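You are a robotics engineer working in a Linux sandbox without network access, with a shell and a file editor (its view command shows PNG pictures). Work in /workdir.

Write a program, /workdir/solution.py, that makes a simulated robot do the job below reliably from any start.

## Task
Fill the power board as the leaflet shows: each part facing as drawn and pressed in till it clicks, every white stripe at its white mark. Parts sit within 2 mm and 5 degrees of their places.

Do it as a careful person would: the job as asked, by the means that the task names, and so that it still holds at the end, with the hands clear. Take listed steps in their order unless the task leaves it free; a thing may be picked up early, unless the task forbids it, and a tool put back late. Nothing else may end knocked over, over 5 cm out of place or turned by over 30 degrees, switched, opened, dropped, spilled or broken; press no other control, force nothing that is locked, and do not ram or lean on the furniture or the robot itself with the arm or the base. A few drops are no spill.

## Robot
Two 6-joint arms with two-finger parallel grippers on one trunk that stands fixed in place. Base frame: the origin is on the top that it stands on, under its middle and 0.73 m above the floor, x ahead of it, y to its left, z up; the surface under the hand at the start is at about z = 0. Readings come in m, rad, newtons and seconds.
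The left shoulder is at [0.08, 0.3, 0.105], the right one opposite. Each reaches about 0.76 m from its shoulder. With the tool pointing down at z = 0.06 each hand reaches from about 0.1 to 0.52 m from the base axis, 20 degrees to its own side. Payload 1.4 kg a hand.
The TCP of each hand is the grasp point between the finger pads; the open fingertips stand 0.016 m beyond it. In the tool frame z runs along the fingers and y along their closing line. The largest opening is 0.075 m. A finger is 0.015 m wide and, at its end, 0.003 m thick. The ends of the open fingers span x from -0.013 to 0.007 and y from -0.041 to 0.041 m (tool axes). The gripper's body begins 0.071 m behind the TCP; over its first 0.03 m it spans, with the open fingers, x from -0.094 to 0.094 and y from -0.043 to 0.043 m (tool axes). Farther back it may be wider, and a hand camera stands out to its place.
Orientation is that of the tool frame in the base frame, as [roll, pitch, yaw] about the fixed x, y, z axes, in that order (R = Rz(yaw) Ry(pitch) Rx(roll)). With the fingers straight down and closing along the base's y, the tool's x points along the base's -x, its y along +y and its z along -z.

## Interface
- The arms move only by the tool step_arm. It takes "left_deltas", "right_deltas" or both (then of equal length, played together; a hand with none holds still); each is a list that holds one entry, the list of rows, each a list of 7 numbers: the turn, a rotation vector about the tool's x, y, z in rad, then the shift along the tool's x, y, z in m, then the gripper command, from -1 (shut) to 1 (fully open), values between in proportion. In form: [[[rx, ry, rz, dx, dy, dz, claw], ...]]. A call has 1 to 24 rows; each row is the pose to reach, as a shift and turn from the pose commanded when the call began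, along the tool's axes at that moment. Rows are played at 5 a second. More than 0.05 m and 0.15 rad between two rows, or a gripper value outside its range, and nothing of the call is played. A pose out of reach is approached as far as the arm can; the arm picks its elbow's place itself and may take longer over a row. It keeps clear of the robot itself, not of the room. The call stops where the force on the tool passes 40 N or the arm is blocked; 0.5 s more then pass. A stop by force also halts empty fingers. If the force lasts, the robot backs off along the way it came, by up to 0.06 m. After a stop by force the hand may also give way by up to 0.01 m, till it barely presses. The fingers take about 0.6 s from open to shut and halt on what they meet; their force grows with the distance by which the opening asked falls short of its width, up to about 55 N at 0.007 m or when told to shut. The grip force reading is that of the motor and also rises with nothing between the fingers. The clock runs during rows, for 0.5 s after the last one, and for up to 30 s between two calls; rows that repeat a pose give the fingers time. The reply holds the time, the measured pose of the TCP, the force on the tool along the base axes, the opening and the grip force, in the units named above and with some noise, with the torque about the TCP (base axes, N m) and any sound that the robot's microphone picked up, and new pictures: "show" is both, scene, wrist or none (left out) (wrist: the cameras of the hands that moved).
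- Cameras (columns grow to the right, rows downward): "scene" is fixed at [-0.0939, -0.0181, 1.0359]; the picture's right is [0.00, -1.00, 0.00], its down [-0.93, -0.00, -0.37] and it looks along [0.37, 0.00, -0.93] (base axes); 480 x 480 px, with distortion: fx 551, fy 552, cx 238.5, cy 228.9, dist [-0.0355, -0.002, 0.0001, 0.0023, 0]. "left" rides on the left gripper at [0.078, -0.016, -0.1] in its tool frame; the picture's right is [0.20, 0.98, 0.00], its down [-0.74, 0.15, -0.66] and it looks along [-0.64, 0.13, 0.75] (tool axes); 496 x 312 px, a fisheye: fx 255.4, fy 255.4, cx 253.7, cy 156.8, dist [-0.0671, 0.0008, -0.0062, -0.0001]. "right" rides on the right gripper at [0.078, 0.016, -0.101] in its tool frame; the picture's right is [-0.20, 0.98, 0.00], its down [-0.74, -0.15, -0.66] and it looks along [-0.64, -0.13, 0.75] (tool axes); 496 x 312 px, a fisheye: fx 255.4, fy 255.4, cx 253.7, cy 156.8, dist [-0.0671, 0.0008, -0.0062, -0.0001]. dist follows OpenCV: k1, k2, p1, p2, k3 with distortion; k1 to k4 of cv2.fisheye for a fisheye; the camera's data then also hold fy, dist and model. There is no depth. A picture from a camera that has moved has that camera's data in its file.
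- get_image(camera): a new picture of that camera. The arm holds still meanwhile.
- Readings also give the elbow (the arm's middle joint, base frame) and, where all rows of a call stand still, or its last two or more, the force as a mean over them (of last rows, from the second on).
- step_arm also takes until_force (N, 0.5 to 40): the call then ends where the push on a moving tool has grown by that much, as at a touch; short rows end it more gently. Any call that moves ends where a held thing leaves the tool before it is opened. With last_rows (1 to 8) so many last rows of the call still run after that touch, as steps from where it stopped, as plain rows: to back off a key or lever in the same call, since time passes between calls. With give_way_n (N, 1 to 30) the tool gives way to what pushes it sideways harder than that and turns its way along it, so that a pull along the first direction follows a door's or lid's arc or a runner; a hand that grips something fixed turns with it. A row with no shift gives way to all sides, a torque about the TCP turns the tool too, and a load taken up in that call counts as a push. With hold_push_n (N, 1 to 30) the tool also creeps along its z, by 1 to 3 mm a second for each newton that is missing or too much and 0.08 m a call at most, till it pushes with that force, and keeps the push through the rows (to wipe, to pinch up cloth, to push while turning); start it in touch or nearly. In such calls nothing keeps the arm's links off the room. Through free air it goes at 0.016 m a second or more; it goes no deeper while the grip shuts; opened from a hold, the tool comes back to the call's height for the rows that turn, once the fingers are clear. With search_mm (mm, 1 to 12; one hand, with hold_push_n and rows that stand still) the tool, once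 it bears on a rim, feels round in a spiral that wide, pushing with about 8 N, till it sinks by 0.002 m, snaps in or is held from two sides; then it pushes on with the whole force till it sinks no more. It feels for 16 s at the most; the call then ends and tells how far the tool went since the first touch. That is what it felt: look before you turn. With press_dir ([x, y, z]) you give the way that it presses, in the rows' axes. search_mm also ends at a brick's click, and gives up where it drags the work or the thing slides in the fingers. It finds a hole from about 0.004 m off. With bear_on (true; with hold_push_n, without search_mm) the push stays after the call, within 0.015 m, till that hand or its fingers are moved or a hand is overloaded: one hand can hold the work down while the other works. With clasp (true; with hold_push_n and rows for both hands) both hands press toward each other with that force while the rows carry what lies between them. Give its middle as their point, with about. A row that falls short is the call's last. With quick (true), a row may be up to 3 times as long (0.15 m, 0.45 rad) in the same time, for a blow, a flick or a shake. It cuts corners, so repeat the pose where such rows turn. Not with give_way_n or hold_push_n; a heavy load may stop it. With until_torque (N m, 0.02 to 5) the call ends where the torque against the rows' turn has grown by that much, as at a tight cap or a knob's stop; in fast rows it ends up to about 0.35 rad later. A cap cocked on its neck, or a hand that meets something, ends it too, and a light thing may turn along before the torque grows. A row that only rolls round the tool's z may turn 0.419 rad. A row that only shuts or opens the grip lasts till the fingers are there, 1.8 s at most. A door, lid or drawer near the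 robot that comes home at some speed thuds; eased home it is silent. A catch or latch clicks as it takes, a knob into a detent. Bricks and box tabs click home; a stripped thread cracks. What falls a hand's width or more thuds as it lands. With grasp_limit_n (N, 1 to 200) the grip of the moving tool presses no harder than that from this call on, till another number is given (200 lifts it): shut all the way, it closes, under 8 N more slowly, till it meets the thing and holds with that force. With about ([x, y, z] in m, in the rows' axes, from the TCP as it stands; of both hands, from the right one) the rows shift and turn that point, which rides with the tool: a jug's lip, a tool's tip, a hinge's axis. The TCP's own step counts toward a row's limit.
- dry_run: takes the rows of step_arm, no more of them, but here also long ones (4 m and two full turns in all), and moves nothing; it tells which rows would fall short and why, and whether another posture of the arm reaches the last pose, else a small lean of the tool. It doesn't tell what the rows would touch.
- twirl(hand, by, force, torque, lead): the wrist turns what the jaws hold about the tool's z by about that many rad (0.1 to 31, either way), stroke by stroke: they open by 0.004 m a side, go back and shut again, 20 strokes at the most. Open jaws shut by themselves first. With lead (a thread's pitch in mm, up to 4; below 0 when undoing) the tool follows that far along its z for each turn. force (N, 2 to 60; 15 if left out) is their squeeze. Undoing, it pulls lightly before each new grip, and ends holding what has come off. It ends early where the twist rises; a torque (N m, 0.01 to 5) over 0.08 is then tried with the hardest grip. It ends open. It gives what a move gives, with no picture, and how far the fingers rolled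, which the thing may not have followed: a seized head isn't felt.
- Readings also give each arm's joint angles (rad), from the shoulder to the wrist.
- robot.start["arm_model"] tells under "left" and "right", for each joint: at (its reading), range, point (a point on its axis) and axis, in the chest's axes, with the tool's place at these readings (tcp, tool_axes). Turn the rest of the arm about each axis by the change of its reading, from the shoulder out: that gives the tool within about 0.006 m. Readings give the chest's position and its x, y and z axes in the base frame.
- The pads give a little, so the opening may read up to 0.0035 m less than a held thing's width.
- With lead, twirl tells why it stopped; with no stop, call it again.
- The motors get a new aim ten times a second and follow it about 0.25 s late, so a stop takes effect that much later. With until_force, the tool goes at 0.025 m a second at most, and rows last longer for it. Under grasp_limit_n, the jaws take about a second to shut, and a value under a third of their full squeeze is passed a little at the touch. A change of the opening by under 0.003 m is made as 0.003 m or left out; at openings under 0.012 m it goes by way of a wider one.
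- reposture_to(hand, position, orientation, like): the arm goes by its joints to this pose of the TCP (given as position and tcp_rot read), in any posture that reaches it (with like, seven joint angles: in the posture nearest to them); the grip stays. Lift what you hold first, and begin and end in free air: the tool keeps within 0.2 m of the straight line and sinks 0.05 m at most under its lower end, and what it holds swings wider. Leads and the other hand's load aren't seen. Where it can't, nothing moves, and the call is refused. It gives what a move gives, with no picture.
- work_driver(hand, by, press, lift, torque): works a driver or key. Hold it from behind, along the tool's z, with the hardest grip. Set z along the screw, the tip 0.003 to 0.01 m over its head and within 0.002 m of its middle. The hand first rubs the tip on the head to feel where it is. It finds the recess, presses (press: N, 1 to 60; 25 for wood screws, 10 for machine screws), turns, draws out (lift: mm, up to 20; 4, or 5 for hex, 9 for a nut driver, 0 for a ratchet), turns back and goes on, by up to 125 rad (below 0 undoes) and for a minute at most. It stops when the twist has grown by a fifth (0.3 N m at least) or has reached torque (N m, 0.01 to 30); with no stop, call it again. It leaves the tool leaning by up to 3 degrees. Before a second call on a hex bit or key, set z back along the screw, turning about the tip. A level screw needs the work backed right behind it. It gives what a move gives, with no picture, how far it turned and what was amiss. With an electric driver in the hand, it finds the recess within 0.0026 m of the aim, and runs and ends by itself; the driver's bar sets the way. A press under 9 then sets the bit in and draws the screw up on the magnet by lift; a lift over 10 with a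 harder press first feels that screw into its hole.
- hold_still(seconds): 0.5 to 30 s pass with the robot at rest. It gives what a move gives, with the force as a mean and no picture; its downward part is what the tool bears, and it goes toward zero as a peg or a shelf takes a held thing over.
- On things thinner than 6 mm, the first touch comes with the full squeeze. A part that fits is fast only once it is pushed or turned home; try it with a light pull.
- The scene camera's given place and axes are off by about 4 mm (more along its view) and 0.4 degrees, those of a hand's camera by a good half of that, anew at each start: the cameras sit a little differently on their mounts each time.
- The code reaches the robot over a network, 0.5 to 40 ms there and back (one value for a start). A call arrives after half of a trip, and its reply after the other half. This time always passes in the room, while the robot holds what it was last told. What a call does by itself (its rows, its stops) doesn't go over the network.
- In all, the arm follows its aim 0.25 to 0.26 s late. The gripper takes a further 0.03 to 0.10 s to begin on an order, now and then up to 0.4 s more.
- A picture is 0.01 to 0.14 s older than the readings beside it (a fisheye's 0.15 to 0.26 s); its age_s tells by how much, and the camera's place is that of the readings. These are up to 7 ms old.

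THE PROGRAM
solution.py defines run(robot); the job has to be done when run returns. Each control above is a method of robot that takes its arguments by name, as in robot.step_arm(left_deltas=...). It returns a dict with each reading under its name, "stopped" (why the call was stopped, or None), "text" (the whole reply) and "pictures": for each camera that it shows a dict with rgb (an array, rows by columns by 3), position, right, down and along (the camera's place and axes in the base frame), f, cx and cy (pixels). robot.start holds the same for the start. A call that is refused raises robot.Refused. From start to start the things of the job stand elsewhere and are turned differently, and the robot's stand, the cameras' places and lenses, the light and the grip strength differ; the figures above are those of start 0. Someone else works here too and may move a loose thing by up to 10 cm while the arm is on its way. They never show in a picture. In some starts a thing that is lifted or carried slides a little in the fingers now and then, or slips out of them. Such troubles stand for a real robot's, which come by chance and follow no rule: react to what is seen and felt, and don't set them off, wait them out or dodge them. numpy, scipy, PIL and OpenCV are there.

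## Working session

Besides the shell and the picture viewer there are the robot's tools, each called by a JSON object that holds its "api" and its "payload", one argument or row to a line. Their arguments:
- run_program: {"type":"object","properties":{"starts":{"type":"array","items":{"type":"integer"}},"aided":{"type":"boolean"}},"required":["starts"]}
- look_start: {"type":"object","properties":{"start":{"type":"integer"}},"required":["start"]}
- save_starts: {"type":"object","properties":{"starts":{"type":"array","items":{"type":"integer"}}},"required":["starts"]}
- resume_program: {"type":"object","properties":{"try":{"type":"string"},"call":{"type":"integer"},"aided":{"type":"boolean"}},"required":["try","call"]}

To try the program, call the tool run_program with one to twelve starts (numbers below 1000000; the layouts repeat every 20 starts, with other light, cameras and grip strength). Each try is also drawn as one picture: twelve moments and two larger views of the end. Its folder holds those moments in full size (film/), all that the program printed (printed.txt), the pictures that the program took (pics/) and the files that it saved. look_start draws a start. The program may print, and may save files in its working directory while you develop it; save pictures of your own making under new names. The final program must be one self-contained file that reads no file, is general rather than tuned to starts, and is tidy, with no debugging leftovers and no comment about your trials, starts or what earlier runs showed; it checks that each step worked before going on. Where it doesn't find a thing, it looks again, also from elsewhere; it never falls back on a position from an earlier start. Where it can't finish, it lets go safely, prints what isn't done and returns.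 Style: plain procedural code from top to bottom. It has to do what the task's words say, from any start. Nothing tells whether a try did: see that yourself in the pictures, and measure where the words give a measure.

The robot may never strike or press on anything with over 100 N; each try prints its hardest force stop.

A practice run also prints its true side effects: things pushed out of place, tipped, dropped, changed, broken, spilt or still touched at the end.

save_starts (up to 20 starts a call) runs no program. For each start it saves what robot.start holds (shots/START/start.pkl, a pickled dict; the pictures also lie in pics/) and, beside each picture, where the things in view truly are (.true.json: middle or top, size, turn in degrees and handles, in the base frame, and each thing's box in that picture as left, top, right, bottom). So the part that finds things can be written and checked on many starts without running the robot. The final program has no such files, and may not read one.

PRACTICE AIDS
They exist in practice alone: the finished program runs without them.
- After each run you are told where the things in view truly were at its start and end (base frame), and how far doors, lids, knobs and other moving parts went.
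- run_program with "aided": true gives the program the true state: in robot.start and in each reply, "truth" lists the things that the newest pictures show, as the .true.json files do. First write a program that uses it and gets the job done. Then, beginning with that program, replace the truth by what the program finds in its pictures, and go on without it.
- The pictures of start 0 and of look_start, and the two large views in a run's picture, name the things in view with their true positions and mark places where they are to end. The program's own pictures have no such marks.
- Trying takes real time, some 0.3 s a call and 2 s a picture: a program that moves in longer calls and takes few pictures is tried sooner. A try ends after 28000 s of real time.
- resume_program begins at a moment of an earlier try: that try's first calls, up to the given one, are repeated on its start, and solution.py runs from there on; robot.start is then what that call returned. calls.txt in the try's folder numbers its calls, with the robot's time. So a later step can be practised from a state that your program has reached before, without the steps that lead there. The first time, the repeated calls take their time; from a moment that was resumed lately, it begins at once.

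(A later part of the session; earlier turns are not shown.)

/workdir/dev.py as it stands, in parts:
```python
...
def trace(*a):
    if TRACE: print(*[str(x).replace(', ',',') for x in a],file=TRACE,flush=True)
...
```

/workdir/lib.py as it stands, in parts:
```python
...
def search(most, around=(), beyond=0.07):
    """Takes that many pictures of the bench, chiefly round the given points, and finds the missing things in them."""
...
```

```bash
cd /workdir; cat src/45_looking.py; cat dev.py drv.py drv_resume.py drv_short.py ed.py
```

```text
# ---------------------------------------------------------------- keeping track of things by sight

@cache
def flips_of(kind):
    """The turns, end for end and about the upright axis, that leave a part's outline much as it is."""
    if kind == "fuse" or kind not in GRIPS:
        return np.eye(4)[None]
    count, middle = {"capacitor": 36, "choke": 1}.get(kind, 2), np.array(GRIPS[kind][-1][2]) * MM
    over, spin = grid((0, np.pi), np.arange(count) * 2 * np.pi / count)
    return shift(middle) @ pose(turns(0, over) @ turns(2, spin)) @ shift(-middle)


def flip_scores(view, model, poses):
    """The log odds that one picture gives to each flip of a part. But for a capacitor's plain marks, a single picture doesn't prove much."""
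    marks, pins = np.array([(marking_score(view, model, P), pin_score(view, model, P)) for P in poses]).T
    if model.kind == "capacitor":
        return marks + pins + np.r_[tab_scores(view, poses[0]), tab_scores(view, poses[36])]
    scores = 0.6 * marks + pins + 12 * likeness(view, model, poses)[0]
    return np.maximum(scores - scores.max(), -5)


def best_flip(views, thing, P):
    """Adds what the pictures tell to the odds of each flip of the thing. Gives the likeliest flip, and the pose that goes with it."""
    flips, model, rolls = flips_of(thing.kind), thing.model, thing.kind == "capacitor"
    poses = P @ flips
    if len(flips) > 1 and not rolls:
        poses = np.array([best_near(views, model, M, spread_about(model, M, 0.03, 0.0015), 3, 60) for M in poses])
    odds = (0.7 if rolls else 0.9) * thing.odds + sum(flip_scores(view, model, poses) for view in views)
    k = (odds + 0.5 * (np.arange(len(odds)) == 0) * (not rolls)).argmax()
    order = np.einsum("aij,bij->ab", (flips[k] @ flips)[:, :3, :3], flips[:, :3, :3]).argmax(1)
    thing.odds = np.maximum(odds[order] - odds[k], -7 if rolls else -12)
    return flips[k], poses[k]


def refit(views, thing, spread, flip=False):
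    """The likeness and the pose of a thing near where it is expected, or farther off if it shows much better there.
    With flip, it may prove to lie the other way round."""
    for view in views:
        view.depth = depth_image(view, view.balls, blocks_in(view, thing))
    expected = pose_in(views[0], thing)
    near, far = best_near(views, thing.model, expected, 1.5 * spread, pull=0.012), best_near(views, thing.model, expected, 9 * spread, 6)
    surprise = np.sqrt(gap(expected, far) @ np.linalg.solve(spread, gap(expected, far)))
    P, spread = (far, 9 * spread) if np.diff(joint_likeness(views, thing.model, np.array([near, far])))[0] > 0.12 + 0.035 * surprise else (near, spread)
    if flip and len(thing.odds) > 1:
        F, P = best_flip(views, thing, P)
        thing.pose, expected, spread = thing.pose @ F, expected @ F, carry_nudge(F) @ spread @ carry_nudge(F).T
    P = fit_edges(views, thing.model, expected, spread, P)
    return joint_likeness(views, thing.model, P[None])[0], P


def between_pads(thing):
    """The pose of a held thing, set square and central between the pads."""
    across = thing.pose[1, :3]
    axis = abs(across).argmax()
    round_about = {"capacitor": 2, "fuse": 1}.get(thing.kind, axis)
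    closing = np.eye(3)[axis] * np.sign(across[axis]) if axis == round_about else unit(across * (np.arange(3) != round_about))
    middle = np.array(next((grip for grip in GRIPS[thing.kind] if grip[0] == axis), GRIPS[thing.kind][0])[2]) * MM
    P = shift(PAD) @ pose(turn(np.cross(thing.pose[:3, :3] @ closing, Y))) @ shift(-PAD) @ thing.pose
    return shift(-carry(P, middle)[1] * Y) @ P


def hold_look(hand, doubt=1, watched=False):
    """Looks how the held thing sits in the fingers, also with the other hand's camera if that watches it. Gives the hand's own picture."""
    thing, views = now.held[hand], [look(name) for name in (hand, OTHER[hand])[:1 + watched]]
    view, views = views[0], views[:1] + [second for second in views[1:] if second.marks >= 4]
    may_skew = doubt >= 1 and thing.kind == "control card" and width_of(hand) > 0.036
    if doubt >= 1 and not may_skew:
        thing.pose = between_pads(thing)
    spread = spread_about(thing.model, thing.pose, (0.07, 0.12, 0.07) if may_skew else (0.02, 0.07 * doubt, 0.02), (0.0025 * doubt, 0.0007, 0.0025 * doubt))
    spread[2, 2] += 0.08 ** 2 * (thing.kind == "capacitor")
    (view.score, P), view.paired = refit(views, thing, spread, doubt >= 1), len(views) > 1
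    noise = doubt < 1 and not view.paired and not differs(thing, pose_in(view, thing), P, 0.0015, 0.06)
    thing.pose = thing.pose @ nudge(gap(pose_in(view, thing), P) * (0.25 if noise else 1))
    return view


def lose(thing):
    """Notes that a thing is no longer where it was thought to be."""
    now.lost.append(middle_of(thing))
    now.things = [other for other in now.things if other is not thing]


def check_things(view, wanted):
    """Fits the wanted thing and its loose neighbours anew. One that shows badly or has moved much has to be examined again."""
    for thing in [t for t in loose_parts() if np.linalg.norm(middle_of(t) - middle_of(wanted)) < 0.09]:
        view.depth = depth_image(view, view.balls, blocks_in(view, thing))
        before = pose_of(thing)
        if likeness(view, thing.model, before[None])[1][0] > (0.15 if thing is wanted else 0.6):
            score, P = refit([view], thing, spread_about(thing.model, before, (0.03, 0.03, 0.08), (0.004, 0.004, 0.001)), thing is wanted)
            if score < 0.45 * min(thing.clearness or 0.6, 0.8) / (1 + thing.fumbles) or differs(thing, before, P, 0.009, 4):
                thing.clearness = None
            else:
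                thing.pose = inverse(board_pose()) @ P


# ---------------------------------------------------------------- surveying the bench

def bench_spots(beyond, step=0.025):
    """Points all over the part of the bench on which things usually lie, and that far beyond it."""
    spots = np.stack(grid(np.arange(0.07 - beyond, 0.58, step), now.errors[1] + np.arange(-0.37 - beyond, 0.38 + beyond, step), [0.015]), -1)
    return spots[block_distances(np.c_[spots + 0.03 * Z, np.zeros(len(spots))], fixed_blocks()) > 0]


def view_quality(hand, cameras, spots):
    """How well the hand's camera would show each spot from each pose, were nothing but its own gripper in the way."""
    seen = carry(inverse(cameras), spots)
    ranges = np.linalg.norm(seen, axis=-1)
    clear = sample(now.clear[hand], project(now.lens[hand], seen), cv2.INTER_NEAREST)
    return clear * np.minimum(0.24 / ranges, 1) ** 2 * np.clip((cameras[:, 2:3, 3] - spots[:, 2]) / ranges * 1.5 - 0.3, 0, 1)


def outlooks(hand, targets, lines, other):
    """Tool poses at which one of the lines in the camera's frame ends at its target, and the arm is clear of all things and of the other arm's balls."""
    count, chance, mount = len(targets), now.chance, camera_mount(hand)
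    R = turns(2, np.arctan2(targets[:, 1] - shoulder(hand)[1], targets[:, 0] - shoulder(hand)[0]) + chance.uniform(-0.5, 0.5, count)) \
        @ turns(0, chance.uniform(-0.8, 0.8, count)) @ turns(1, chance.uniform(-1, 0.8, count)) @ np.diag([-1, 1, -1]) @ turns(2, chance.uniform(-1.9, 1.9, count))
    G = pose(R, targets - (R @ carry(mount, lines)[..., None])[..., 0])
    G = G[within_limits(joints_for(hand, G), 0.1)][:count // 10]
    return G[clearance(hand, joints_for(hand, G), all_blocks(), other) > 0.024] if len(G) else G


def vantage(hand, spots, needs, earlier=(), near=0.2):
    """A tool pose from which the camera sees most of what is needed, unlike the earlier postures, and how much that is."""
    lines = unit([0, -0.3, 1]) * now.chance.uniform(near, 1.6 * near, (4000, 1))
    G = outlooks(hand, spots[now.chance.choice(len(spots), len(lines), p=needs / needs.sum())], lines, body_balls(OTHER[hand], parked(OTHER[hand])))
    if len(G) == 0:
        return None, 0
    worth = view_quality(hand, G @ camera_mount(hand), spots) @ needs
    for before in earlier:
        worth *= 1 - 0.8 * np.exp(-((joints_for(hand, G) - before) ** 2).sum(1) / 1.2 ** 2)
    return G[worth.argmax()], worth.max()


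def unhidden(eyes, points, balls, blocks):
    """For each eye and point, whether none of the balls and blocks stands between the two."""
    probes = points[:, None] + unit(eyes[:, None] - points)[:, :, None] * np.arange(0.003, 0.12, 0.009)[:, None]
    probes = np.concatenate([probes, np.full(probes.shape[:-1] + (1,), 0.001)], -1)
    return np.array([(ball_distance(some, balls) > 0) & (block_distances(some, blocks).min(1) > 0) for some in probes])


def watch(hand, thing):
    """Brings the free hand's camera to where it sees the board, and the held thing from another side than its holder. Tells whether it is there."""
    holder, tool, middle = thing.hand, true_tool(thing.hand), middle_of(thing)
    stages = joints_for(holder, np.array([shift(-0.015 * Z) @ tool, pose_over(holder, tool, Z)]))
    taken = [body_balls(holder, q) + [0, 0, 0, 0.012] for q in (true_joints(holder), *stages) if np.isfinite(q).all()]
    lines = unit(now.chance.uniform([-0.7, -0.5, 1], [0.7, -0.1, 1], (30000, 3))) * now.chance.uniform(0.16, 0.3, (30000, 1))
    G = outlooks(hand, np.tile(middle, (len(lines), 1)), lines, np.concatenate(taken))[:200]
    if len(G) == 0:
        return False
    cameras, points = G @ camera_mount(hand), carry(pose_of(thing), thing.model.edge[::len(thing.model.edge) // 25])
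    eyes, balls = cameras[:, :3, 3] - middle, np.r_[arm_balls(holder, true_joints(holder)), move_balls(tool, hand_balls(holder, width_of(holder)))]
    marks = carry(board_pose(), np.array(MARKS)[::3] * [MM, MM, 0] + 0.002 * Z)
    shown = [(view_quality(hand, cameras, spots) * unhidden(cameras[:, :3, 3], spots, balls, all_blocks())).mean(1) for spots in (points, marks)]
    across = np.linalg.norm(np.cross(unit(eyes), unit((tool @ camera_mount(holder))[:3, 3] - middle)), axis=1)
    worth = shown[0] * np.sqrt(shown[1]) * across ** 3 / np.linalg.norm(eyes, axis=1)
    return any(travel(hand, joints_for(hand, G[k])) for k in np.argsort(-worth)[:3] if worth[k] > 0)


def find_board():
    """Finds the board roughly in the fixed camera's picture. Tells whether it is there."""
    view = look("scene")
    match, camera = print_search(view, inverse(board_pose()) @ view.camera, 300, np.arange(-3, 4) * 0.04, [0])
    board = view.camera @ inverse(camera)
    now.first_errors[:4] = *board[:2, 3], BOARD_TOP, np.arctan2(board[1, 0], board[0, 0])
    set_errors(now.first_errors)
    now.scene = register(view, camera, np.diag([0.008] * 3 + [0.008] * 3) ** 2)[0] if match > 0.5 else None
    return match > 0.5


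def learn_arm(hand):
    """Looks at the board from several sides to learn how the arm and its camera err. Tells whether it has seen the board."""
    marks, earlier, views = carry(board_pose(), np.array(MARKS) * [MM, MM, 0]), [], []
    for _ in range(9):
        G = vantage(hand, marks, np.ones(len(marks)), earlier)[0]
        if G is not None and reach(hand, G):
            earlier.append(true_joints(hand))
            view = look(hand)
            views += [Record(lens=view.lens, grey=view.grey)] * (view.marks >= 18)
        if len(views) == 5:
            find_fingertips(hand, views)
            break
    return len(views) > 1


def sweep(spots, needs, most):
    """Looks at the spots from one place after another, and gives the pictures one by one."""
    for _ in range(most):
        choices = [(*vantage(hand, spots, needs + 1e-6), hand) for hand in HANDS]
        G, worth, hand = max(choices, key=lambda choice: choice[1])
        if G is None:
            continue
        quality = view_quality(hand, (G @ camera_mount(hand))[None], spots)[0]
        needs *= 1 - 0.4 * quality
        park(OTHER[hand])
        if reach(hand, G):
            view = look(hand)
            view.depth = depth_image(view, view.balls, foot_blocks())
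            needs *= 1 - 0.9 * quality * in_sight(view, carry(inverse(view.camera), spots))[1]
            yield view
from lib import *
import lib,pickle,time,os,inspect,traceback,resource
np.set_printoptions(precision=4,suppress=True,linewidth=200)
LIVE='runs' in os.getcwd() or 'x_start' in os.getcwd()
TRACE=open('trace.txt','w') if LIVE else None
def trace(*a):
    if TRACE: print(*[str(x).replace(', ',',') for x in a],file=TRACE,flush=True)
def mm(v,d=1): return (np.asarray(v)*1000).round(d).tolist() if d else (np.asarray(v)*1000).round().astype(int).tolist()
def deg(v): return np.degrees(v).round(1).tolist()
def dump(name,d):
    if LIVE:
        with open(name,'ab') as f: pickle.dump(d,f)
def loads(path):
    out=[]
    with open(path,'rb') as f:
        while f.peek(1): out.append(pickle.load(f))
    return out
def said(r): return [l for l in r['text'].split('\n') if l and not l.startswith(('t:','left_','right_','chest','left joints','right joints'))]
KIND={'striped capacitor':'capacitor','board relay':'relay','ring choke':'choke','finned rectifier':'rectifier','board transformer':'transformer','terminal block':'terminal block','cartridge fuse':'fuse','control card':'control card','pink parts pad':'pink pad','grey parts pad':'grey pad'}
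def true_pose(t):
    k=KIND[t['name']]; m=model_of(k)
    R=turn(np.radians(t['yaw'])*Z)@turn(np.radians(t['tilt'])*X)@turn((0 if k=='capacitor' else np.pi/2)*Z)
    if k=='fuse': R=turn(np.radians(t['yaw']+90)*Z)
    if 'pad' in k: return pose(R,[*t['centre'][:2],0])
    return pose(R,np.array(t['centre'])-R@m.middle)
def true_board(T):
    tr={x['name']:x for x in T}
    c=np.array(tr['gas nozzle']['centre'])-[.01,.4,0] if 'gas nozzle' in tr else np.array(tr['fan housing']['centre'])-[.01,-.405,0]
    return shift([c[0],c[1],BOARD_TOP])
def true_things(T,B=None):
    B=true_board(T) if B is None else B
    return [new_thing(KIND[t['name']],board_pose()@inverse(B)@true_pose(t)) for t in T if t['name'] in KIND]
def off(thing,place,P=None):
    P=pose_of(thing) if P is None else P
    g=min((gap(place_pose(place)@s,P) for s in likenesses(thing.kind)),key=lambda g:np.linalg.norm(g[:3]))
    return f"t{deg(g[:3])} s{mm(P[:3,3]-place_pose(place)[:3,3])}"
def wrap(name):
    def deco(f):
        old=getattr(lib,name); new=lambda *a,**k: f(old,*a,**k); setattr(lib,name,new); globals()[name]=new
    return deco
STATE=Record(truth=[],pic=-1,log=[],pecks=0,known={},limit=1e9)
class Overtime(Exception): pass
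def callers(n=2): return '/'.join([f.function for f in inspect.stack(0)[2:] if f.function not in('<lambda>','_','deco','<listcomp>','<genexpr>')][:n])
@wrap('play')
def _(old,aims,opening=None,**o):
    try: t='slip'; t=old(aims,opening,**o); return t
    finally:
        r=now.reading
        trace('   ',r['t'],callers(2),t or '',said(r) or '',*[f"{h[0]} p{mm(true_tool(h)[:3,3])} e{mm(now.aim[h]-read_joints(h),0)} f{r[h+'_ft_force']} w{r[h+'_width']*1000:.1f}" for h in aims])
def compact(v):
    return dict(rgb=v.rgb.astype(np.uint8),lens=v.lens,camera=v.camera,hand=v.hand,marks=v.marks,board=board_pose(),balls=v.balls,t=now.reading['t'],q=getattr(v,'q',None),
                tool=tool_in(v,v.hand) if v.hand!='scene' else None,truth=STATE.truth,errors=now.errors,things=[(t.kind,pose_in(v,t),t.hand,t.place) for t in now.things])
@wrap('look')
def _(old,name):
    if name in HANDS and not now.strained[name] and abs(now.aim[name]-read_joints(name)).max()>0.035: lib.play({name:[now.aim[name]]*3}); STATE.waits=getattr(STATE,'waits',0)+1
    r=now.robot.get_image(camera=name); STATE.truth=r.get('truth',[]); STATE.known.update({(t['name'],tuple(np.round(t['centre'],2))):t for t in STATE.truth}); v=make_view(name,r['pictures'][name]); STATE.pic+=1; v.n=STATE.pic
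    dump('views.pkl',compact(v)|dict(tag=callers(2))); trace(f'  view#{v.n} {name} m{v.marks}',callers(2),*(['SNAP'] if 'snap' in r.get('text','') else [])); return v
FITS=[0]
def truth_near(view,thing,P):
    c=carry(P,thing.model.middle); T=[t for t in STATE.truth if KIND.get(t['name'])==thing.kind]
    if not T or not hasattr(STATE,'B'): return ''
    t=min(T,key=lambda t:np.linalg.norm(t['centre']-c)); return f"true{mm(carry(board_pose()@inverse(STATE.B),np.array(t['centre']))-c,0)}y{t['yaw']:.0f}t{t['tilt']:.0f}"
@wrap('refit')
def _(old,views,thing,spread,flip=False):
    view=views[0]; start=pose_in(view,thing); score,P=old(views,thing,spread,flip); tag=callers(2)
    dump('fits.pkl',dict(n=getattr(view,'n',-1),n2=getattr(views[-1],'n',-1),kind=thing.kind,start=start,P=P,score=score,tag=tag,spread=spread))
    g=gap(start,P); o=np.sort(thing.odds); second=(thing.odds.round(2).tolist() if len(o)==4 else np.round([thing.odds[3:34].max(),thing.odds[36:].max()],2).tolist() if len(o)>4 else '') if flip else ''
    trace(f"  fit#{FITS[0]} {thing.kind[:5]} s{score:.2f} t{deg(g[:3])} d{mm(carry(P,thing.model.middle)-carry(start,thing.model.middle))}",second,truth_near(view,thing,P)); FITS[0]+=1
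    return score,P
def say_miss(hand,G): g=gap(true_tool(hand),G); return f"{deg(g[:3])}{mm(g[3:])}"
@wrap('settle')
def _(old,hand,G,*a,**k):
    m=say_miss(hand,G); r=old(hand,G,*a,**k); trace('  settle',m,'->',say_miss(hand,G)); return r
def step(name,letter):
    @wrap(name)
    def _(old,hand,*a):
        trace(name.upper(),hand,getattr(a[0],'kind','') if a else '',now.reading['t']); STATE.pecks=0; r='slip'
        try: r=old(hand,*a); return r
        finally:
            STATE.log.append(letter+hand[0]+{True:'',False:'!',None:'?','slip':'SLIP'}[r]+(str(STATE.pecks) if STATE.pecks else '')); trace('=>',STATE.log[-1])
for n,l in (('pick','P'),('hand_over','H'),('insert','I'),('put_down','D'),('shove','G')): step(n,l)
@wrap('pull_out')
def _(old,hand,pad): trace('PULL'); r=old(hand,pad); STATE.log.append('pull'+'!'*(not r)); return r
@wrap('peck')
def _(old,*a): STATE.pecks+=1; return old(*a)
@wrap('best_aim')
def _(old,*a): r=old(*a); trace(' aim',mm(r)); return r
@wrap('offset_from')
def _(old,place,view): r=old(place,view); trace(' landed' if 'seek' in callers(1) else ' pressed',mm(r),'tilt',mm(gap(place_pose(place),pose_in(view,now.held[view.hand]))[:2],0)); return r
@wrap('watch')
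def _(old,hand,thing):
    t=time.process_time(); r=old(hand,thing); c=(true_tool(hand)@camera_mount(hand))[:3,3]-middle_of(thing); o=(true_tool(thing.hand)@camera_mount(thing.hand))[:3,3]-middle_of(thing)
    trace(' watch',r,mm(c,0),'angle',deg(np.arccos(unit(c)@unit(o))),f'cpu{time.process_time()-t:.1f}')
    if not r: STATE.log.append('nowatch')
    return r
def judge(thing):
    T=[t for t in STATE.known.values() if KIND.get(t['name'])==thing.kind]; P=pose_of(thing); F=board_pose()@inverse(STATE.B)
    if not T: return 9,9
    t=min(T,key=lambda t:np.linalg.norm(carry(F,np.array(t['centre']))-middle_of(thing))); d=np.linalg.norm((carry(F,np.array(t['centre']))-middle_of(thing))[:3 if thing.kind in GRIPS else 2]); Q=F@true_pose(t); k=thing.kind
    S=likenesses(k) if k in GRIPS else pose(turns(2,np.array([0,np.pi])))
    return d,abs(min(np.linalg.norm(gap(Q@s,P)[:3]) for s in S) if k not in('fuse','capacitor') else np.arccos(min(abs(P[:3,1]@Q[:3,1]),1)) if k=='fuse' else np.arccos(P[2,2].clip(-1,1))-np.radians(t['tilt']))
@wrap('examine')
def _(old,thing):
    trace('EXAMINE',thing.kind,now.reading['t'],mm(middle_of(thing),0)); STATE.known={}; old(thing); d,a=judge(thing)
    s=f"E{thing.clearness or 0:.1f}"+(f"({d*1000:.0f}/{np.degrees(a):.0f})" if (d>.005 or a>.12) and d<1 else ''); STATE.log.append(s); trace('=>',s,mm(middle_of(thing),0),thing.odds[:4].round(1))
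    dump('fits.pkl',dict(n=STATE.pic,kind=thing.kind,start=pose_of(thing),P=pose_of(thing),score=thing.clearness or 0,tag='examine')); trace(f'  fit#{FITS[0]} examine'); FITS[0]+=1
@wrap('search')
def _(old,*a,**k):
    trace('SEARCH',a,now.reading['t']); STATE.known={}; before=list(now.things); old(*a,**k); new=[t for t in now.things if not any(t is b for b in before)]
    s=f"S{a[0]}+{len(new)}"+''.join(f"({t.kind[:3]}{d*1000:.0f}/{np.degrees(an):.0f})" for t in new for d,an in [judge(t)] if d>.012)+''.join('-'+k[:3] for k in CUES if missing(k)); STATE.log.append(s); trace('=>',s)
@wrap('press_on_top')
def _(old,*a): STATE.log.append('top'); trace(' TOP'); return old(*a)
@wrap('push')
def _(old,hand,point,force,twist=0):
    c=now.clicks; r=old(hand,point,force,twist)
    if now.clicks>c: STATE.log.append(f'{force:.0f}N'+'t'*(twist!=0))
    if r: STATE.log.append('blk')
    return r
@wrap('lose')
def _(old,thing): trace('LOSE',thing.kind); STATE.log.append('lose-'+thing.kind[:3]); old(thing)
@wrap('way_on')
def _(old,hand,thing,place,grasps,slack=0):
    w=old(hand,thing,place,grasps,slack); trace(' way',hand,len(grasps.T),w and f"{w.cost:.1f} {'direct' if w.take is None else 'over' if hasattr(w.take,'same') else 'twice'} w{w.grasp.width*1000:.0f} hold{w.grasp.hold*1000:.1f}"+(f" take w{w.take.width*1000:.0f} hold{w.take.hold*1000:.1f}" if w.take else '')); return w
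@wrap('fill')
def _(old,place):
    trace('FILL',place,PLACES[place][0]); STATE.log=[]; t=now.reading['t']; r=False
    try: r=old(place); return r
    finally: print(place,PLACES[place][0][:3],*STATE.log,f"{now.reading['t']-t:.0f}s",'' if r else 'FAILED',flush=True)
@wrap('next_step')
def _(old,place):
    if now.reading['t']>STATE.limit: raise Overtime
    try: return old(place)
    except InterruptedError: raise
    except Exception: print(traceback.format_exc()[-500:]); raise
def verdict():
    """true state of each place, from the truth that goes with pictures of the board"""
    STATE.known={}; look('scene'); T=list(STATE.known.values()); out=[]
    for i,(k,p) in enumerate(PLACES):
        want=STATE.B[:2,3]+np.array(p[:2])*MM+[.001*(k=='rectifier')-.005*(k=='control card'),0]; C=[t for t in T if KIND.get(t['name'])==k]
        if not C: out.append(f'{i}unseen'); continue
        t=min(C,key=lambda t:np.linalg.norm(t['centre'][:2]-want)); d=np.linalg.norm(t['centre'][:2]-want); a=(t['yaw']+90+180)%360-180
        if k in('fuse','choke'): a=(a+90)%180-90
        dz=t['centre'][2]-[.029,.029,.029,.029,.028,.034,.037,.044,.038,.043,.043,.043][i]
        if d>.0022 or abs(a)>3 or abs(dz)>.0012 or (k!='fuse' and t['tilt']>2): out.append(f"{i}{k[:3]}:d{d*1000:.0f}z{dz*1000:.0f}a{a:.0f}t{t['tilt']:.0f}")
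    print('VERDICT',*out or ['ALL OK'])
def usage(): print(f"t{now.reading['t']:.0f} cpu{time.process_time():.0f} mem{resource.getrusage(0).ru_maxrss//1024}")
import sys; sys.path.insert(0,'/workdir')
from dev import *
def run(robot):
  try:
    begin(robot); STATE.B=true_board(robot.start['truth'])
    print(get_ready(),*STATE.log,now.reading['t'])
    for place in range(12):
        if now.reading['t']>1900: break
        STATE.limit=now.reading['t']+400
        try: ok=fill(place)
        except Overtime: ok=False
        for h in HANDS:
            if now.held[h]: put_down(h)
    clear_away(); verdict()
  except Exception: print(traceback.format_exc()[-900:])
  usage()
import sys; sys.path.insert(0,'/workdir')
from dev import *
def refresh(robot):
    pics={}; truth=[]
    for c in('scene','left','right'):
        r=robot.get_image(camera=c); pics[c]=r['pictures'][c]; truth+=r.get('truth',[])
    s=robot.hold_still(seconds=0.5); s['pictures']=pics; s['truth']=truth; robot.start=s
def run(robot):
  try:
    refresh(robot); begin(robot); STATE.B=shift([0.35,0.2,BOARD_TOP])
    print(get_ready(),*STATE.log,now.reading['t'])
    STATE.limit=now.reading['t']+330
    for place in range(2):
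        try: ok=fill(place)
        except Overtime: ok=False
    clear_away()
  except Exception: print(traceback.format_exc()[-900:])
  usage()
import sys; sys.path.insert(0,'/workdir')
from dev import *
def run(robot):
  try:
    begin(robot); STATE.B=true_board(robot.start['truth'])
    print(get_ready(),*STATE.log,now.reading['t'])
    STATE.limit=520
    for place in range(2):
        try: ok=fill(place)
        except Overtime: ok=False
    clear_away()
  except Exception: print(traceback.format_exc()[-900:])
  usage()
def sub(f,a,b,n=None):
    f=__import__('glob').glob('/workdir/src/'+f+'*')[0] if f[0].isdigit() else '/workdir/'+f
    s=open(f).read(); assert a in s,(f,a); assert n is not None or s.count(a)==1,('many',f,a); open(f,'w').write(s.replace(a,b))
def swap(f,name,new):
    import re
    f=__import__('glob').glob('/workdir/src/'+f+'*')[0]; s=open(f).read()
    m=re.search(r'^(@cache\n)?def '+name+r'\(.*?(?=\n\n\n|\Z)',s,re.S|re.M); assert m,name
    tail=s[m.end():]; new=new.strip('\n')
    open(f,'w').write(s[:m.start()]+new+(tail if new and tail else '\n' if new else tail.lstrip('\n')))
```

```bash
cd /workdir; cat > /tmp/fz.py <<'E'
import glob,re,sys
for f in sorted(glob.glob('runs/02[3-6]_*/trace.txt')+glob.glob('runs/03*/trace.txt')):
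    L=open(f).read().split('\n')
    for i,l in enumerate(L):
        if l.startswith(' TOP'):
            land=[x for x in L[max(0,i-8):i] if 'landed' in x][-1]
            prevfit=[x for x in L[max(0,i-8):i] if 'fit#' in x][-1]
            j=next(k for k in range(i,len(L)) if L[k].startswith('=>'))
            fit=next((x for x in L[i:j] if 'fit#' in x),'')
            ws=[re.search(r'w([\d.]+)$',x) for x in L[i:j] if 'grip/press_on_top' in x]
            zs=[re.search(r'p\[([^\]]*)\]',x).group(1).split(',')[2] for x in L[i-6:j] if ' p[' in x][:5]
            print(f[5:17].replace('_start','_'),land.strip()[7:],'|',prevfit.split()[-1],'|',' '.join(fit.split()[2:]),[w.group(1) for w in ws if w],zs,L[j])
E
python /tmp/fz.py
```

```text
024_24/ [1.0,-0.7,7.0,3.5] tilt [5,3] | true[0,0,-1]y90t22 | s1.08 t[-0.0,-0.0,-0.2] d[-0.9,0.2,-1.3] true[0,0,-1]y90t24 ['0.0'] ['50.0', '46.3', '61.7', '62.5', '59.9'] => Il1
024_24/ [-0.1,-0.9,6.1,-8.6] tilt [-9,-2] | true[0,0,-1]y89t12 | s0.86 t[-0.2,0.1,1.2] d[-0.5,0.6,-0.6] true[1,-1,1]y90t12 ['0.0'] ['49.7', '42.9', '57.6', '58.1', '58.5'] => Ir2
024_25/ [0.0,0.2,5.8,4.6] tilt [-2,6] | true[0,0,-1]y91t10 | s1.08 t[-0.1,0.0,-0.8] d[-0.3,0.0,-0.0] true[0,0,-1]y90t10 ['0.0'] ['48.1', '43.3', '60.3', '61.6', '60.1'] => Il1
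024_25/ [0.1,0.2,5.6,7.5] tilt [6,4] | true[0,0,-1]y-90t10 | s1.21 t[0.2,-0.1,0.3] d[0.4,-0.3,-0.3] true[0,0,-1]y-90t10 ['0.0'] ['49.7', '47.2', '65.9', '66.2', '57.1'] => Ir2
024_34/ [0.1,-0.0,4.8,-5.6] tilt [0,5] | true[0,0,0]y-90t25 | s1.14 t[-0.2,0.1,0.8] d[0.5,0.5,0.3] true[0,0,0]y-90t25 ['0.0'] ['47.7', '48.3', '63.7', '65.0', '59.3'] => Ir1
024_34/ [0.2,-0.1,4.8,-9.2] tilt [0,3] | true[0,0,0]y-90t41 | s1.20 t[-0.2,0.1,0.6] d[0.7,0.3,-0.2] true[-1,0,0]y-90t41 ['0.0'] ['48.7', '49.2', '65.1', '65.9', '59.8'] => Ir1
024_37/ [1.7,-0.2,3.6,-8.2] tilt [-4,8] | true[-2,0,1]y-91t8 | s1.15 t[-0.4,0.0,0.9] d[-1.4,0.1,1.1] true[-1,0,0]y-90t8 ['0.0'] ['49.0', '46.9', '62.7', '64.6', '58.5'] => Ir1
024_37/ [-0.3,-0.3,5.0,10.2] tilt [-6,3] | true[0,0,-2]y-90t11 | s1.16 t[0.2,-0.0,0.5] d[-0.1,-0.4,-0.3] true[0,0,-1]y-90t11 ['0.0'] ['47.5', '42.6', '58.4', '58.7', '58.6'] => Ir1
024_40/ [-0.7,0.1,6.5,0.6] tilt [-3,14] | true[1,0,-1]y91t104 | s0.98 t[-0.7,-0.0,0.7] d[-0.1,0.3,0.8] true[1,0,-1]y90t103 ['0.0'] ['49.8', '45.8', '60.1', '63.4', '61.0'] => Il1
024_40/ [-0.2,-0.2,6.0,10.9] tilt [-5,2] | true[0,0,-1]y89t10 | s1.12 t[-0.7,0.0,0.3] d[0.4,-0.5,-0.5] true[0,0,-1]y90t10 ['0.0'] ['49.8', '50.3', '64.9', '66.3', '60.5'] => Ir1
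024_41/ [0.3,-0.5,5.3,-8.4] tilt [3,14] | true[0,1,-1]y89t12 | s1.09 t[0.5,-0.1,0.9] d[-0.3,-0.0,0.3] true[0,0,-1]y90t12 ['0.0'] ['47.5', '48.4', '65.1', '66.0', '59.2'] => Ir1
024_41/ [-1.1,0.4,6.7,-3.6] tilt [-5,24] | true[0,0,-2]y88t4 | s1.13 t[0.0,-0.1,-1.1] d[-0.1,-0.3,-0.9] true[-1,0,-1]y88t4 ['0.0'] ['48.0', '48.6', '64.5', '66.1', '59.7'] => Ir2
024_51/ [1.9,-0.7,7.2,-6.1] tilt [3,-1] | true[0,0,-1]y-91t10 | s0.54 t[0.5,0.0,-0.6] d[1.7,3.4,-1.5] true[6,1,-8]y-127t48 ['0.0'] ['49.6', '48.3', '63.7', '64.5', '59.2'] => Ir!1
024_51/ [-0.3,0.1,6.2,-14.8] tilt [3,-1] | true[0,0,-1]y-92t2 | s0.97 t[0.0,-0.0,-0.2] d[0.1,-0.2,0.9] true[1,0,-1]y-92t2 ['0.0'] ['48.3', '41.5', '57.4', '57.3', '60.3'] => Ir!7
024_51/ [-0.1,1.0,6.2,2.0] tilt [-1,8] | true[0,0,-1]y-91t20 | s1.23 t[-0.4,0.1,0.3] d[0.3,0.6,-0.4] true[0,0,0]y-91t20 ['0.0'] ['49.9', '50.4', '66.5', '69.2', '60.3'] => Il!1
024_51/ [-0.0,0.0,5.0,-3.7] tilt [-4,5] | true[0,0,-1]y-90t133 | s1.28 t[-0.4,0.1,0.5] d[0.2,0.1,-0.4] true[0,0,0]y-90t133 ['0.0'] ['49.0', '44.6', '59.8', '63.0', '59.9'] => Il1
024_75/ [0.4,0.1,5.2,-0.1] tilt [2,8] | true[0,0,-1]y-89t8 | s0.84 t[-0.4,-0.1,0.0] d[-1.0,0.2,1.4] true[0,0,-1]y-90t8 ['0.0'] ['47.6', '43.4', '58.8', '60.3', '60.6'] => Il1
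024_75/ [1.2,-0.4,7.8,-10.7] tilt [-2,8] | true[0,-1,-1]y-92t2 | s1.25 t[0.3,0.0,0.4] d[0.3,0.7,-1.4] true[-1,0,0]y-90t5 ['0.0'] ['50.0', '47.8', '58.8', '62.5', '60.6'] => Ir1
026_85/ [-0.2,-0.1,6.1,7.1] tilt [-8,-2] | true[0,0,-2]y91t10 | s1.15 t[0.3,0.1,-0.7] d[-0.1,0.3,0.8] true[0,0,-2]y90t9 ['0.0'] ['50.8', '43.9', '60.0', '61.1', '59.7'] => Il1
026_85/ [0.2,-0.2,5.2,1.6] tilt [10,8] | true[0,0,-1]y-89t66 | s1.10 t[1.2,-0.2,-0.5] d[-0.3,0.0,0.9] true[0,0,-1]y-90t66 ['0.0'] ['50.2', '45.2', '62.0', '63.4', '62.1'] => Ir1
026_86/ [0.3,-0.3,5.6,-7.8] tilt [4,8] | true[0,0,-1]y89t10 | s1.03 t[-0.4,0.1,0.4] d[-0.4,-0.2,1.2] true[1,0,-2]y90t10 ['0.0'] ['48.5', '49.1', '65.3', '65.3', '61.1'] => Ir1
026_86/ [-0.7,-0.6,5.5,-14.1] tilt [-1,15] | true[1,1,-2]y-90t57 | s1.14 t[0.4,-0.0,-0.6] d[0.5,0.3,-0.7] true[0,0,-1]y-90t57 ['0.0'] ['47.4', '42.8', '58.0', '59.4', '59.6'] => Il1
026_87/ [-0.0,-0.3,5.4,1.9] tilt [-2,9] | true[0,0,-1]y-91t11 | s0.95 t[0.4,0.0,0.6] d[0.0,-0.2,0.1] true[0,0,-1]y-90t11 ['0.0'] ['48.2', '43.3', '58.2', '59.1', '60.6'] => Ir1
026_87/ [-0.0,-0.1,5.1,8.5] tilt [-9,6] | true[0,0,-1]y89t30 | s1.30 t[0.4,0.0,-0.0] d[0.5,-0.3,-0.9] true[0,0,0]y90t29 ['0.0'] ['49.3', '46.7', '63.2', '64.1', '58.7'] => Ir1
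026_88/ [1.0,1.0,7.0,-0.7] tilt [5,-3] | true[0,0,-2]y89t11 | s1.10 t[0.5,-0.2,0.4] d[-0.4,-0.0,-1.1] true[-1,0,0]y90t8 ['0.0'] ['49.4', '50.3', '66.2', '67.3', '58.3'] => Ir1
026_88/ [1.4,0.7,6.8,1.5] tilt [-8,5] | true[0,-1,0]y89t57 | s1.26 t[-0.1,-0.2,-0.4] d[-1.5,-0.6,-0.2] true[0,0,-1]y90t57 ['0.0'] ['51.1', '46.7', '63.3', '65.9', '62.1'] => Il1
026_89/ [-0.0,0.1,5.8,-3.7] tilt [8,3] | true[0,0,-1]y-91t7 | s1.06 t[-0.3,0.1,0.5] d[0.2,0.0,-0.1] true[0,0,-1]y-90t7 ['0.0'] ['47.6', '48.1', '63.6', '64.0', '59.7'] => Ir1
026_89/ [-0.2,-0.1,5.8,1.2] tilt [1,-2] | true[0,0,-1]y91t10 | s1.12 t[-0.1,-0.0,-0.8] d[0.9,0.2,-0.1] true[0,0,-1]y90t10 ['0.0'] ['47.7', '43.5', '58.6', '59.7', '60.5'] => Il2
026_90/ [-0.5,0.5,6.5,1.8] tilt [0,2] | true[0,1,-1]y91t10 | s1.08 t[-0.4,-0.0,1.1] d[0.1,0.2,0.2] true[0,1,-2]y90t11 ['0.0'] ['49.8', '47.2', '62.2', '65.5', '63.1'] => Il1
026_90/ [-0.1,-0.1,6.0,-5.7] tilt [4,5] | true[0,0,-1]y89t9 | s1.22 t[0.2,-0.0,1.4] d[0.6,-0.4,-0.2] true[0,0,-1]y90t9 ['0.0'] ['47.9', '48.4', '64.1', '66.3', '59.4'] => Ir1
026_92/ [-0.2,1.0,5.2,8.9] tilt [4,21] | true[0,0,-1]y-90t21 | s0.95 t[0.1,-0.1,-0.3] d[-0.2,0.4,0.9] true[0,0,-1]y-90t21 ['0.0'] ['50.9', '47.1', '61.2', '62.1', '60.3'] => Ir1
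026_92/ [-0.6,0.9,6.5,-3.2] tilt [3,9] | true[0,0,-1]y-91t91 | s1.01 t[0.7,0.3,-0.4] d[1.2,-0.3,-0.1] true[0,0,0]y-90t92 ['0.0'] ['49.4', '45.4', '60.9', '62.0', '61.0'] => Ir1
026_94/ [0.6,-0.3,7.8,1.1] tilt [6,7] | true[0,-1,-1]y-91t134 | s1.12 t[0.5,-0.2,-0.1] d[-1.1,-0.3,-1.2] true[0,0,-1]y-90t132 ['0.0'] ['49.4', '50.3', '64.3', '65.4', '61.1'] => Ir1
026_94/ [0.1,-0.1,5.7,-6.2] tilt [-4,7] | true[0,0,-1]y-91t30 | s1.19 t[-0.1,-0.2,0.4] d[0.2,-0.1,0.4] true[0,0,-2]y-90t30 ['0.0'] ['50.1', '50.6', '65.5', '66.3', '60.5'] => Ir1
031_118 [-0.3,-0.2,5.2,-14.8] tilt [-8,21] | true[0,0,-1]y90t10 | s0.92 t[-0.5,-0.1,0.7] d[-0.8,0.3,0.4] true[1,0,-1]y90t10 ['0.0'] ['48.3', '47.1', '61.6', '62.5', '59.2'] => Il1
031_118 [0.0,0.2,4.8,-0.7] tilt [2,15] | true[0,0,0]y-90t32 | s1.08 t[-0.9,0.3,1.0] d[-0.7,0.5,1.1] true[0,0,-1]y-90t32 ['0.0'] ['47.3', '47.5', '62.9', '63.7', '59.8'] => Il1
032_120 [-0.1,-0.3,5.9,-0.1] tilt [0,-2] | true[0,0,-1]y90t22 | s1.13 t[0.2,0.1,0.4] d[0.6,2.1,0.3] true[0,0,0]y90t23 ['0.0'] ['49.0', '43.9', '56.1', '62.7', '60.4'] => Il1
032_120 [-0.1,0.2,6.0,-5.5] tilt [9,3] | true[0,0,-1]y91t9 | s1.17 t[-0.6,0.0,0.7] d[0.9,0.4,0.4] true[0,0,-1]y90t9 ['0.0'] ['47.9', '48.3', '62.6', '63.4', '62.0'] => Il2
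032_124 [-0.3,-0.0,5.8,-5.1] tilt [9,4] | true[0,0,-1]y91t12 | s1.16 t[0.7,0.0,-0.6] d[-0.0,0.3,0.1] true[0,0,-1]y90t12 ['0.0'] ['49.1', '44.6', '60.0', '61.8', '59.2'] => Il1
032_124 [-0.1,-0.3,6.0,5.9] tilt [3,9] | true[0,0,-1]y90t10 | s1.06 t[-0.1,-0.0,0.4] d[-1.2,-0.6,2.3] true[1,0,1]y91t11 ['36.8'] ['46.9', '41.2', '54.5', '57.0', '63.7'] => Ir!2
032_125 [-0.0,0.1,5.0,10.5] tilt [1,6] | true[0,0,0]y-90t9 | s1.09 t[0.4,-0.0,-0.3] d[-0.5,0.2,0.1] true[0,0,0]y-90t9 ['0.0'] ['49.2', '45.5', '60.8', '63.3', '62.8'] => Ir1
032_125 [-0.1,1.0,6.1,2.3] tilt [-4,7] | true[0,0,-2]y91t9 | s1.16 t[0.4,0.0,-0.3] d[-0.0,0.4,0.4] true[0,0,-2]y90t9 ['0.0'] ['50.2', '43.9', '60.7', '62.7', '60.4'] => Il1
032_129 [0.7,-0.8,7.4,2.5] tilt [-8,2] | true[0,0,-1]y92t7 | s0.86 t[-0.5,-0.1,0.6] d[-0.7,0.0,-0.4] true[0,0,-1]y90t5 ['0.0'] ['48.9', '43.5', '60.8', '61.1', '60.6'] => Il1
032_129 [-0.3,-0.8,7.5,-0.3] tilt [2,7] | true[0,0,-1]y-91t11 | s1.16 t[0.7,-0.0,0.1] d[0.6,-0.3,-1.3] true[0,0,0]y-90t12 ['0.0'] ['49.5', '50.2', '61.4', '61.7', '61.8'] => Ir!1
032_134 [-0.2,-0.1,5.1,9.0] tilt [-1,21] | true[0,0,-1]y-90t18 | s1.12 t[0.0,0.1,-0.3] d[0.2,0.1,-1.0] true[-1,0,1]y-90t18 ['0.0'] ['47.5', '48.0', '63.8', '64.9', '59.6'] => Ir1
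032_134 [-0.4,-0.2,6.7,-1.4] tilt [-3,10] | true[0,0,-1]y-91t31 | s1.22 t[0.8,-0.0,0.6] d[0.3,-0.0,-0.3] true[0,0,0]y-90t31 ['0.0'] ['49.9', '50.6', '66.3', '67.5', '61.2'] => Ir1
032_135 [0.0,0.3,5.4,2.1] tilt [11,4] | true[0,0,-1]y-90t8 | s0.99 t[0.5,0.3,-1.2] d[0.2,0.0,0.6] true[0,0,-1]y-90t8 ['0.0'] ['46.4', '46.4', '60.7', '61.4', '59.5'] => Il1
032_135 [-0.5,0.6,6.1,-3.7] tilt [8,16] | true[0,0,-2]y-89t10 | s1.24 t[-0.3,0.0,0.2] d[0.5,0.3,-0.1] true[0,0,-1]y-89t10 ['0.0'] ['49.4', '47.0', '62.4', '64.1', '59.2'] => Il1
032_137 [0.2,0.0,4.8,5.0] tilt [11,6] | true[0,0,0]y-90t18 | s0.99 t[0.2,0.0,0.2] d[0.3,0.3,-0.5] true[0,0,0]y-90t18 ['0.0'] ['49.4', '44.1', '58.7', '62.0', '58.8'] => Ir1
032_137 [0.8,0.8,7.1,2.1] tilt [7,-3] | true[0,0,-1]y-91t9 | s1.13 t[0.2,-0.1,0.2] d[-0.5,-0.5,-1.5] true[-1,0,0]y-90t11 ['0.0'] ['49.3', '43.3', '58.3', '61.1', '61.2'] => Ir1
032_138 [0.1,-0.3,5.2,5.0] tilt [2,9] | true[0,0,-1]y90t9 | s1.07 t[-0.6,-0.1,-0.1] d[0.1,0.5,0.5] true[0,0,-1]y90t9 ['0.0'] ['47.4', '45.6', '59.5', '59.8', '59.3'] => Il1
032_138 [-0.3,0.3,6.1,0.4] tilt [3,4] | true[0,0,-2]y91t8 | s1.22 t[-0.1,-0.0,-0.3] d[0.1,0.1,-0.2] true[0,0,-1]y90t8 ['0.0'] ['47.5', '47.6', '63.5', '63.9', '60.2'] => Il3
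```

```bash
cd /workdir; awk '/^FILL 1 /{f=1} /^FILL 2 /{f=0} f' runs/032_start129/trace.txt | awk '/^INSERT/{f=1} f' | head -62 | cut -c1-200
```

```text
INSERT right fuse 218.5
    221.2 follow/travel   r p[281.1,-11.3,109.0] e[4,-10,-8,11,-5,9] f[2.9,2.6,-0.1] w36.7
  view#40 right m49 hold_look/insert
  fit#14 fuse s1.06 t[-0.1,0.5,-0.1] d[-0.3,0.3,0.5]  true[-1,0,0]y-90t10
    223.9 follow/glide   r p[285.8,-5.8,61.3] e[2,14,16,-12,8,6] f[0.9,-0.1,1.7] w36.7
    227.5 follow/travel   l p[283.1,122.6,100.7] e[6,-15,24,-26,-13,13] f[3.4,-0.1,0.1] w0.0
 watch True [-108,197,103] angle 47.7 cpu1.1
  view#41 right m47 hold_look/insert
  view#42 left m40 hold_look/insert
  fit#15 fuse s1.08 t[-0.3,-1.8,0.5] d[-1.2,0.5,1.2]  true[0,0,-1]y-90t9
 aim [0.0,-0.0,0.0,-0.3]
    231.4 peck/seek_and_press   r p[286.1,-9.5,49.5] e[7,32,-3,-1,7,8] f[-2.4,-4.1,4.0] w36.7
  view#43 right m44 hold_look/seek_and_press
  view#44 left m34 hold_look/seek_and_press
  fit#16 fuse s1.11 t[0.3,0.3,0.0] d[-0.0,0.1,0.1]  true[0,0,-1]y-91t11
 landed [-0.3,-0.8,7.5,-0.3] tilt [2,7]
 TOP
    233.7 grip/let_go   r p[286.3,-10.1,50.2] e[9,34,-3,-3,9,9] f[0.8,0.9,1.1] w44.8
    235.2 follow/glide   r p[284.2,-10.6,61.4] e[6,-28,-13,9,8,7] f[0.2,-0.7,-2.4] w44.8
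    236.5 grip/press_on_top   r p[284.2,-10.5,61.7] e[6,-27,-13,9,8,7] f[1.6,-0.7,-1.9] w0.0
  view#45 right m49 press_on_top/seek_and_press
  fit#17 fuse s1.16 t[0.7,-0.0,0.1] d[0.6,-0.3,-1.3]  true[0,0,0]y-90t12
    238.5 follow/glide   r p[284.5,-9.7,61.8] e[5,20,-16,7,9,8] f[-2.7,-3.6,-0.9] w0.0
    239.6 follow/settle   r p[286.1,-8.1,62.0] e[5,17,-14,-10,7,-14] f[-1.8,-3.9,-0.2] w0.0
    240.8 follow/settle   r p[286.3,-7.7,62.0] e[4,18,-12,-10,7,-17] f[-2.1,-4.0,-0.8] w0.0
    241.9 follow/settle   r p[286.0,-7.5,59.9] e[3,15,8,-4,10,7] f[-0.6,-2.2,1.3] w0.0
    243.0 follow/settle   r p[286.1,-8.6,59.6] e[3,15,8,13,8,8] f[0.3,0.9,0.4] w0.0
  settle [0.0,-0.0,0.1][-1.3,0.8,1.3] -> [-0.1,0.6,-0.1][0.3,-0.3,-0.9]
    244.8 follow/glide   r p[286.4,-7.5,56.7] e[-6,15,17,-13,-6,-6] f[-0.8,0.5,1.3] w0.0
    246.1 push/press   r p[286.7,-7.4,53.8] e[-1,39,24,-17,18,-1] f[-0.9,-1.2,6.2] w0.0
    247.4 push/press   r p[286.9,-6.8,50.7] e[0,59,38,-34,39,-1] f[0.1,-0.5,12.4] w0.0
    248.7 push/press   r p[287.4,-7.2,50.2] e[2,87,53,-59,52,0] f[0.0,0.0,18.8] w0.0
    250.1 push/press   r p[287.1,-7.3,49.7] e[2,108,67,-78,70,0] f[-1.7,-1.4,23.8] w0.0
    251.4 push/press   r p[284.8,-7.5,47.7] e[0,125,73,-91,81,0] f[0.2,0.3,27.2] w0.0
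    252.7 push/press   r p[284.7,-8.0,44.1] e[2,134,88,-105,89,1] f[0.8,1.0,29.7] w0.0
    254.0 push/press   r p[284.4,-8.2,43.3] e[3,161,96,-124,101,2] f[0.7,-0.8,35.3] w0.0
    255.8 push/press   r p[286.5,-6.4,52.1] e[4,15,10,-7,9,0] f[-0.1,1.0,6.3] w0.0
    257.3 follow/glide   r p[285.6,-7.8,64.8] e[5,-26,-9,2,8,2] f[0.5,-0.9,-2.0] w0.0
    258.8 follow/glide   r p[286.4,-7.2,97.2] e[-6,-30,-9,5,5,2] f[0.5,0.9,-1.5] w0.0
=> Ir!1
EXAMINE fuse 258.8 [288,-9,37]
    263.2 follow/travel   r p[269.4,-7.4,88.9] e[3,-20,9,-7,10,-12] f[1.8,4.2,0.8] w0.0
  view#46 right m47 examine/take_stock
    268.5 follow/travel   r p[263.3,-47.5,97.2] e[-11,-16,18,-15,-15,3] f[1.8,2.6,1.2] w0.0
  view#47 right m53 examine/take_stock
=> E1.0 [289,-9,32] [0.]
  fit#18 examine
 way left 0 None
 way right 0 None
SHOVE right fuse 268.5
    278.0 follow/travel   l p[299.5,420.1,171.2] e[-3,9,-15,9,13,-8] f[-3.1,-2.3,-3.6] w0.0
    279.1 grip/shove   r p[262.9,-48.3,96.5] e[-9,-15,14,-15,-14,4] f[2.6,2.7,1.5] w0.0
    284.0 follow/travel   r p[292.6,-9.7,105.0] e[6,13,-9,8,10,-10] f[-1.1,-2.6,-1.0] w0.0
  view#48 right m67 shove/take_up
  fit#19 choke s1.00 t[3.8,-0.0,-0.3] d[-0.5,-1.3,0.0]  true[-1,0,-1]y-4t95
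  fit#20 fuse s1.01 t[-0.0,0.0,1.1] d[0.3,-0.3,0.1]  true[0,1,-1]y-90t11
    286.5 follow/glide   r p[292.3,-10.6,82.6] e[5,16,16,-12,9,7] f[0.9,-0.7,2.3] w0.0
    287.6 follow/settle   r p[291.7,-11.1,81.0] e[4,20,9,-7,9,9] f[-0.7,-1.5,2.4] w0.0
  settle [-0.3,0.0,-0.1][-0.3,0.5,2.3] -> [-0.2,-0.0,-0.4][0.2,-0.2,0.7]
  view#49 right m67 shove/take_up
  fit#21 choke s1.01 t[-0.6,1.1,0.2] d[-0.4,0.3,-0.5]  true[0,0,0]y-4t95
  fit#22 fuse s0.94 t[1.7,-0.2,0.8] d[0.1,-0.2,-0.2]  true[0,1,-1]y-90t11
```

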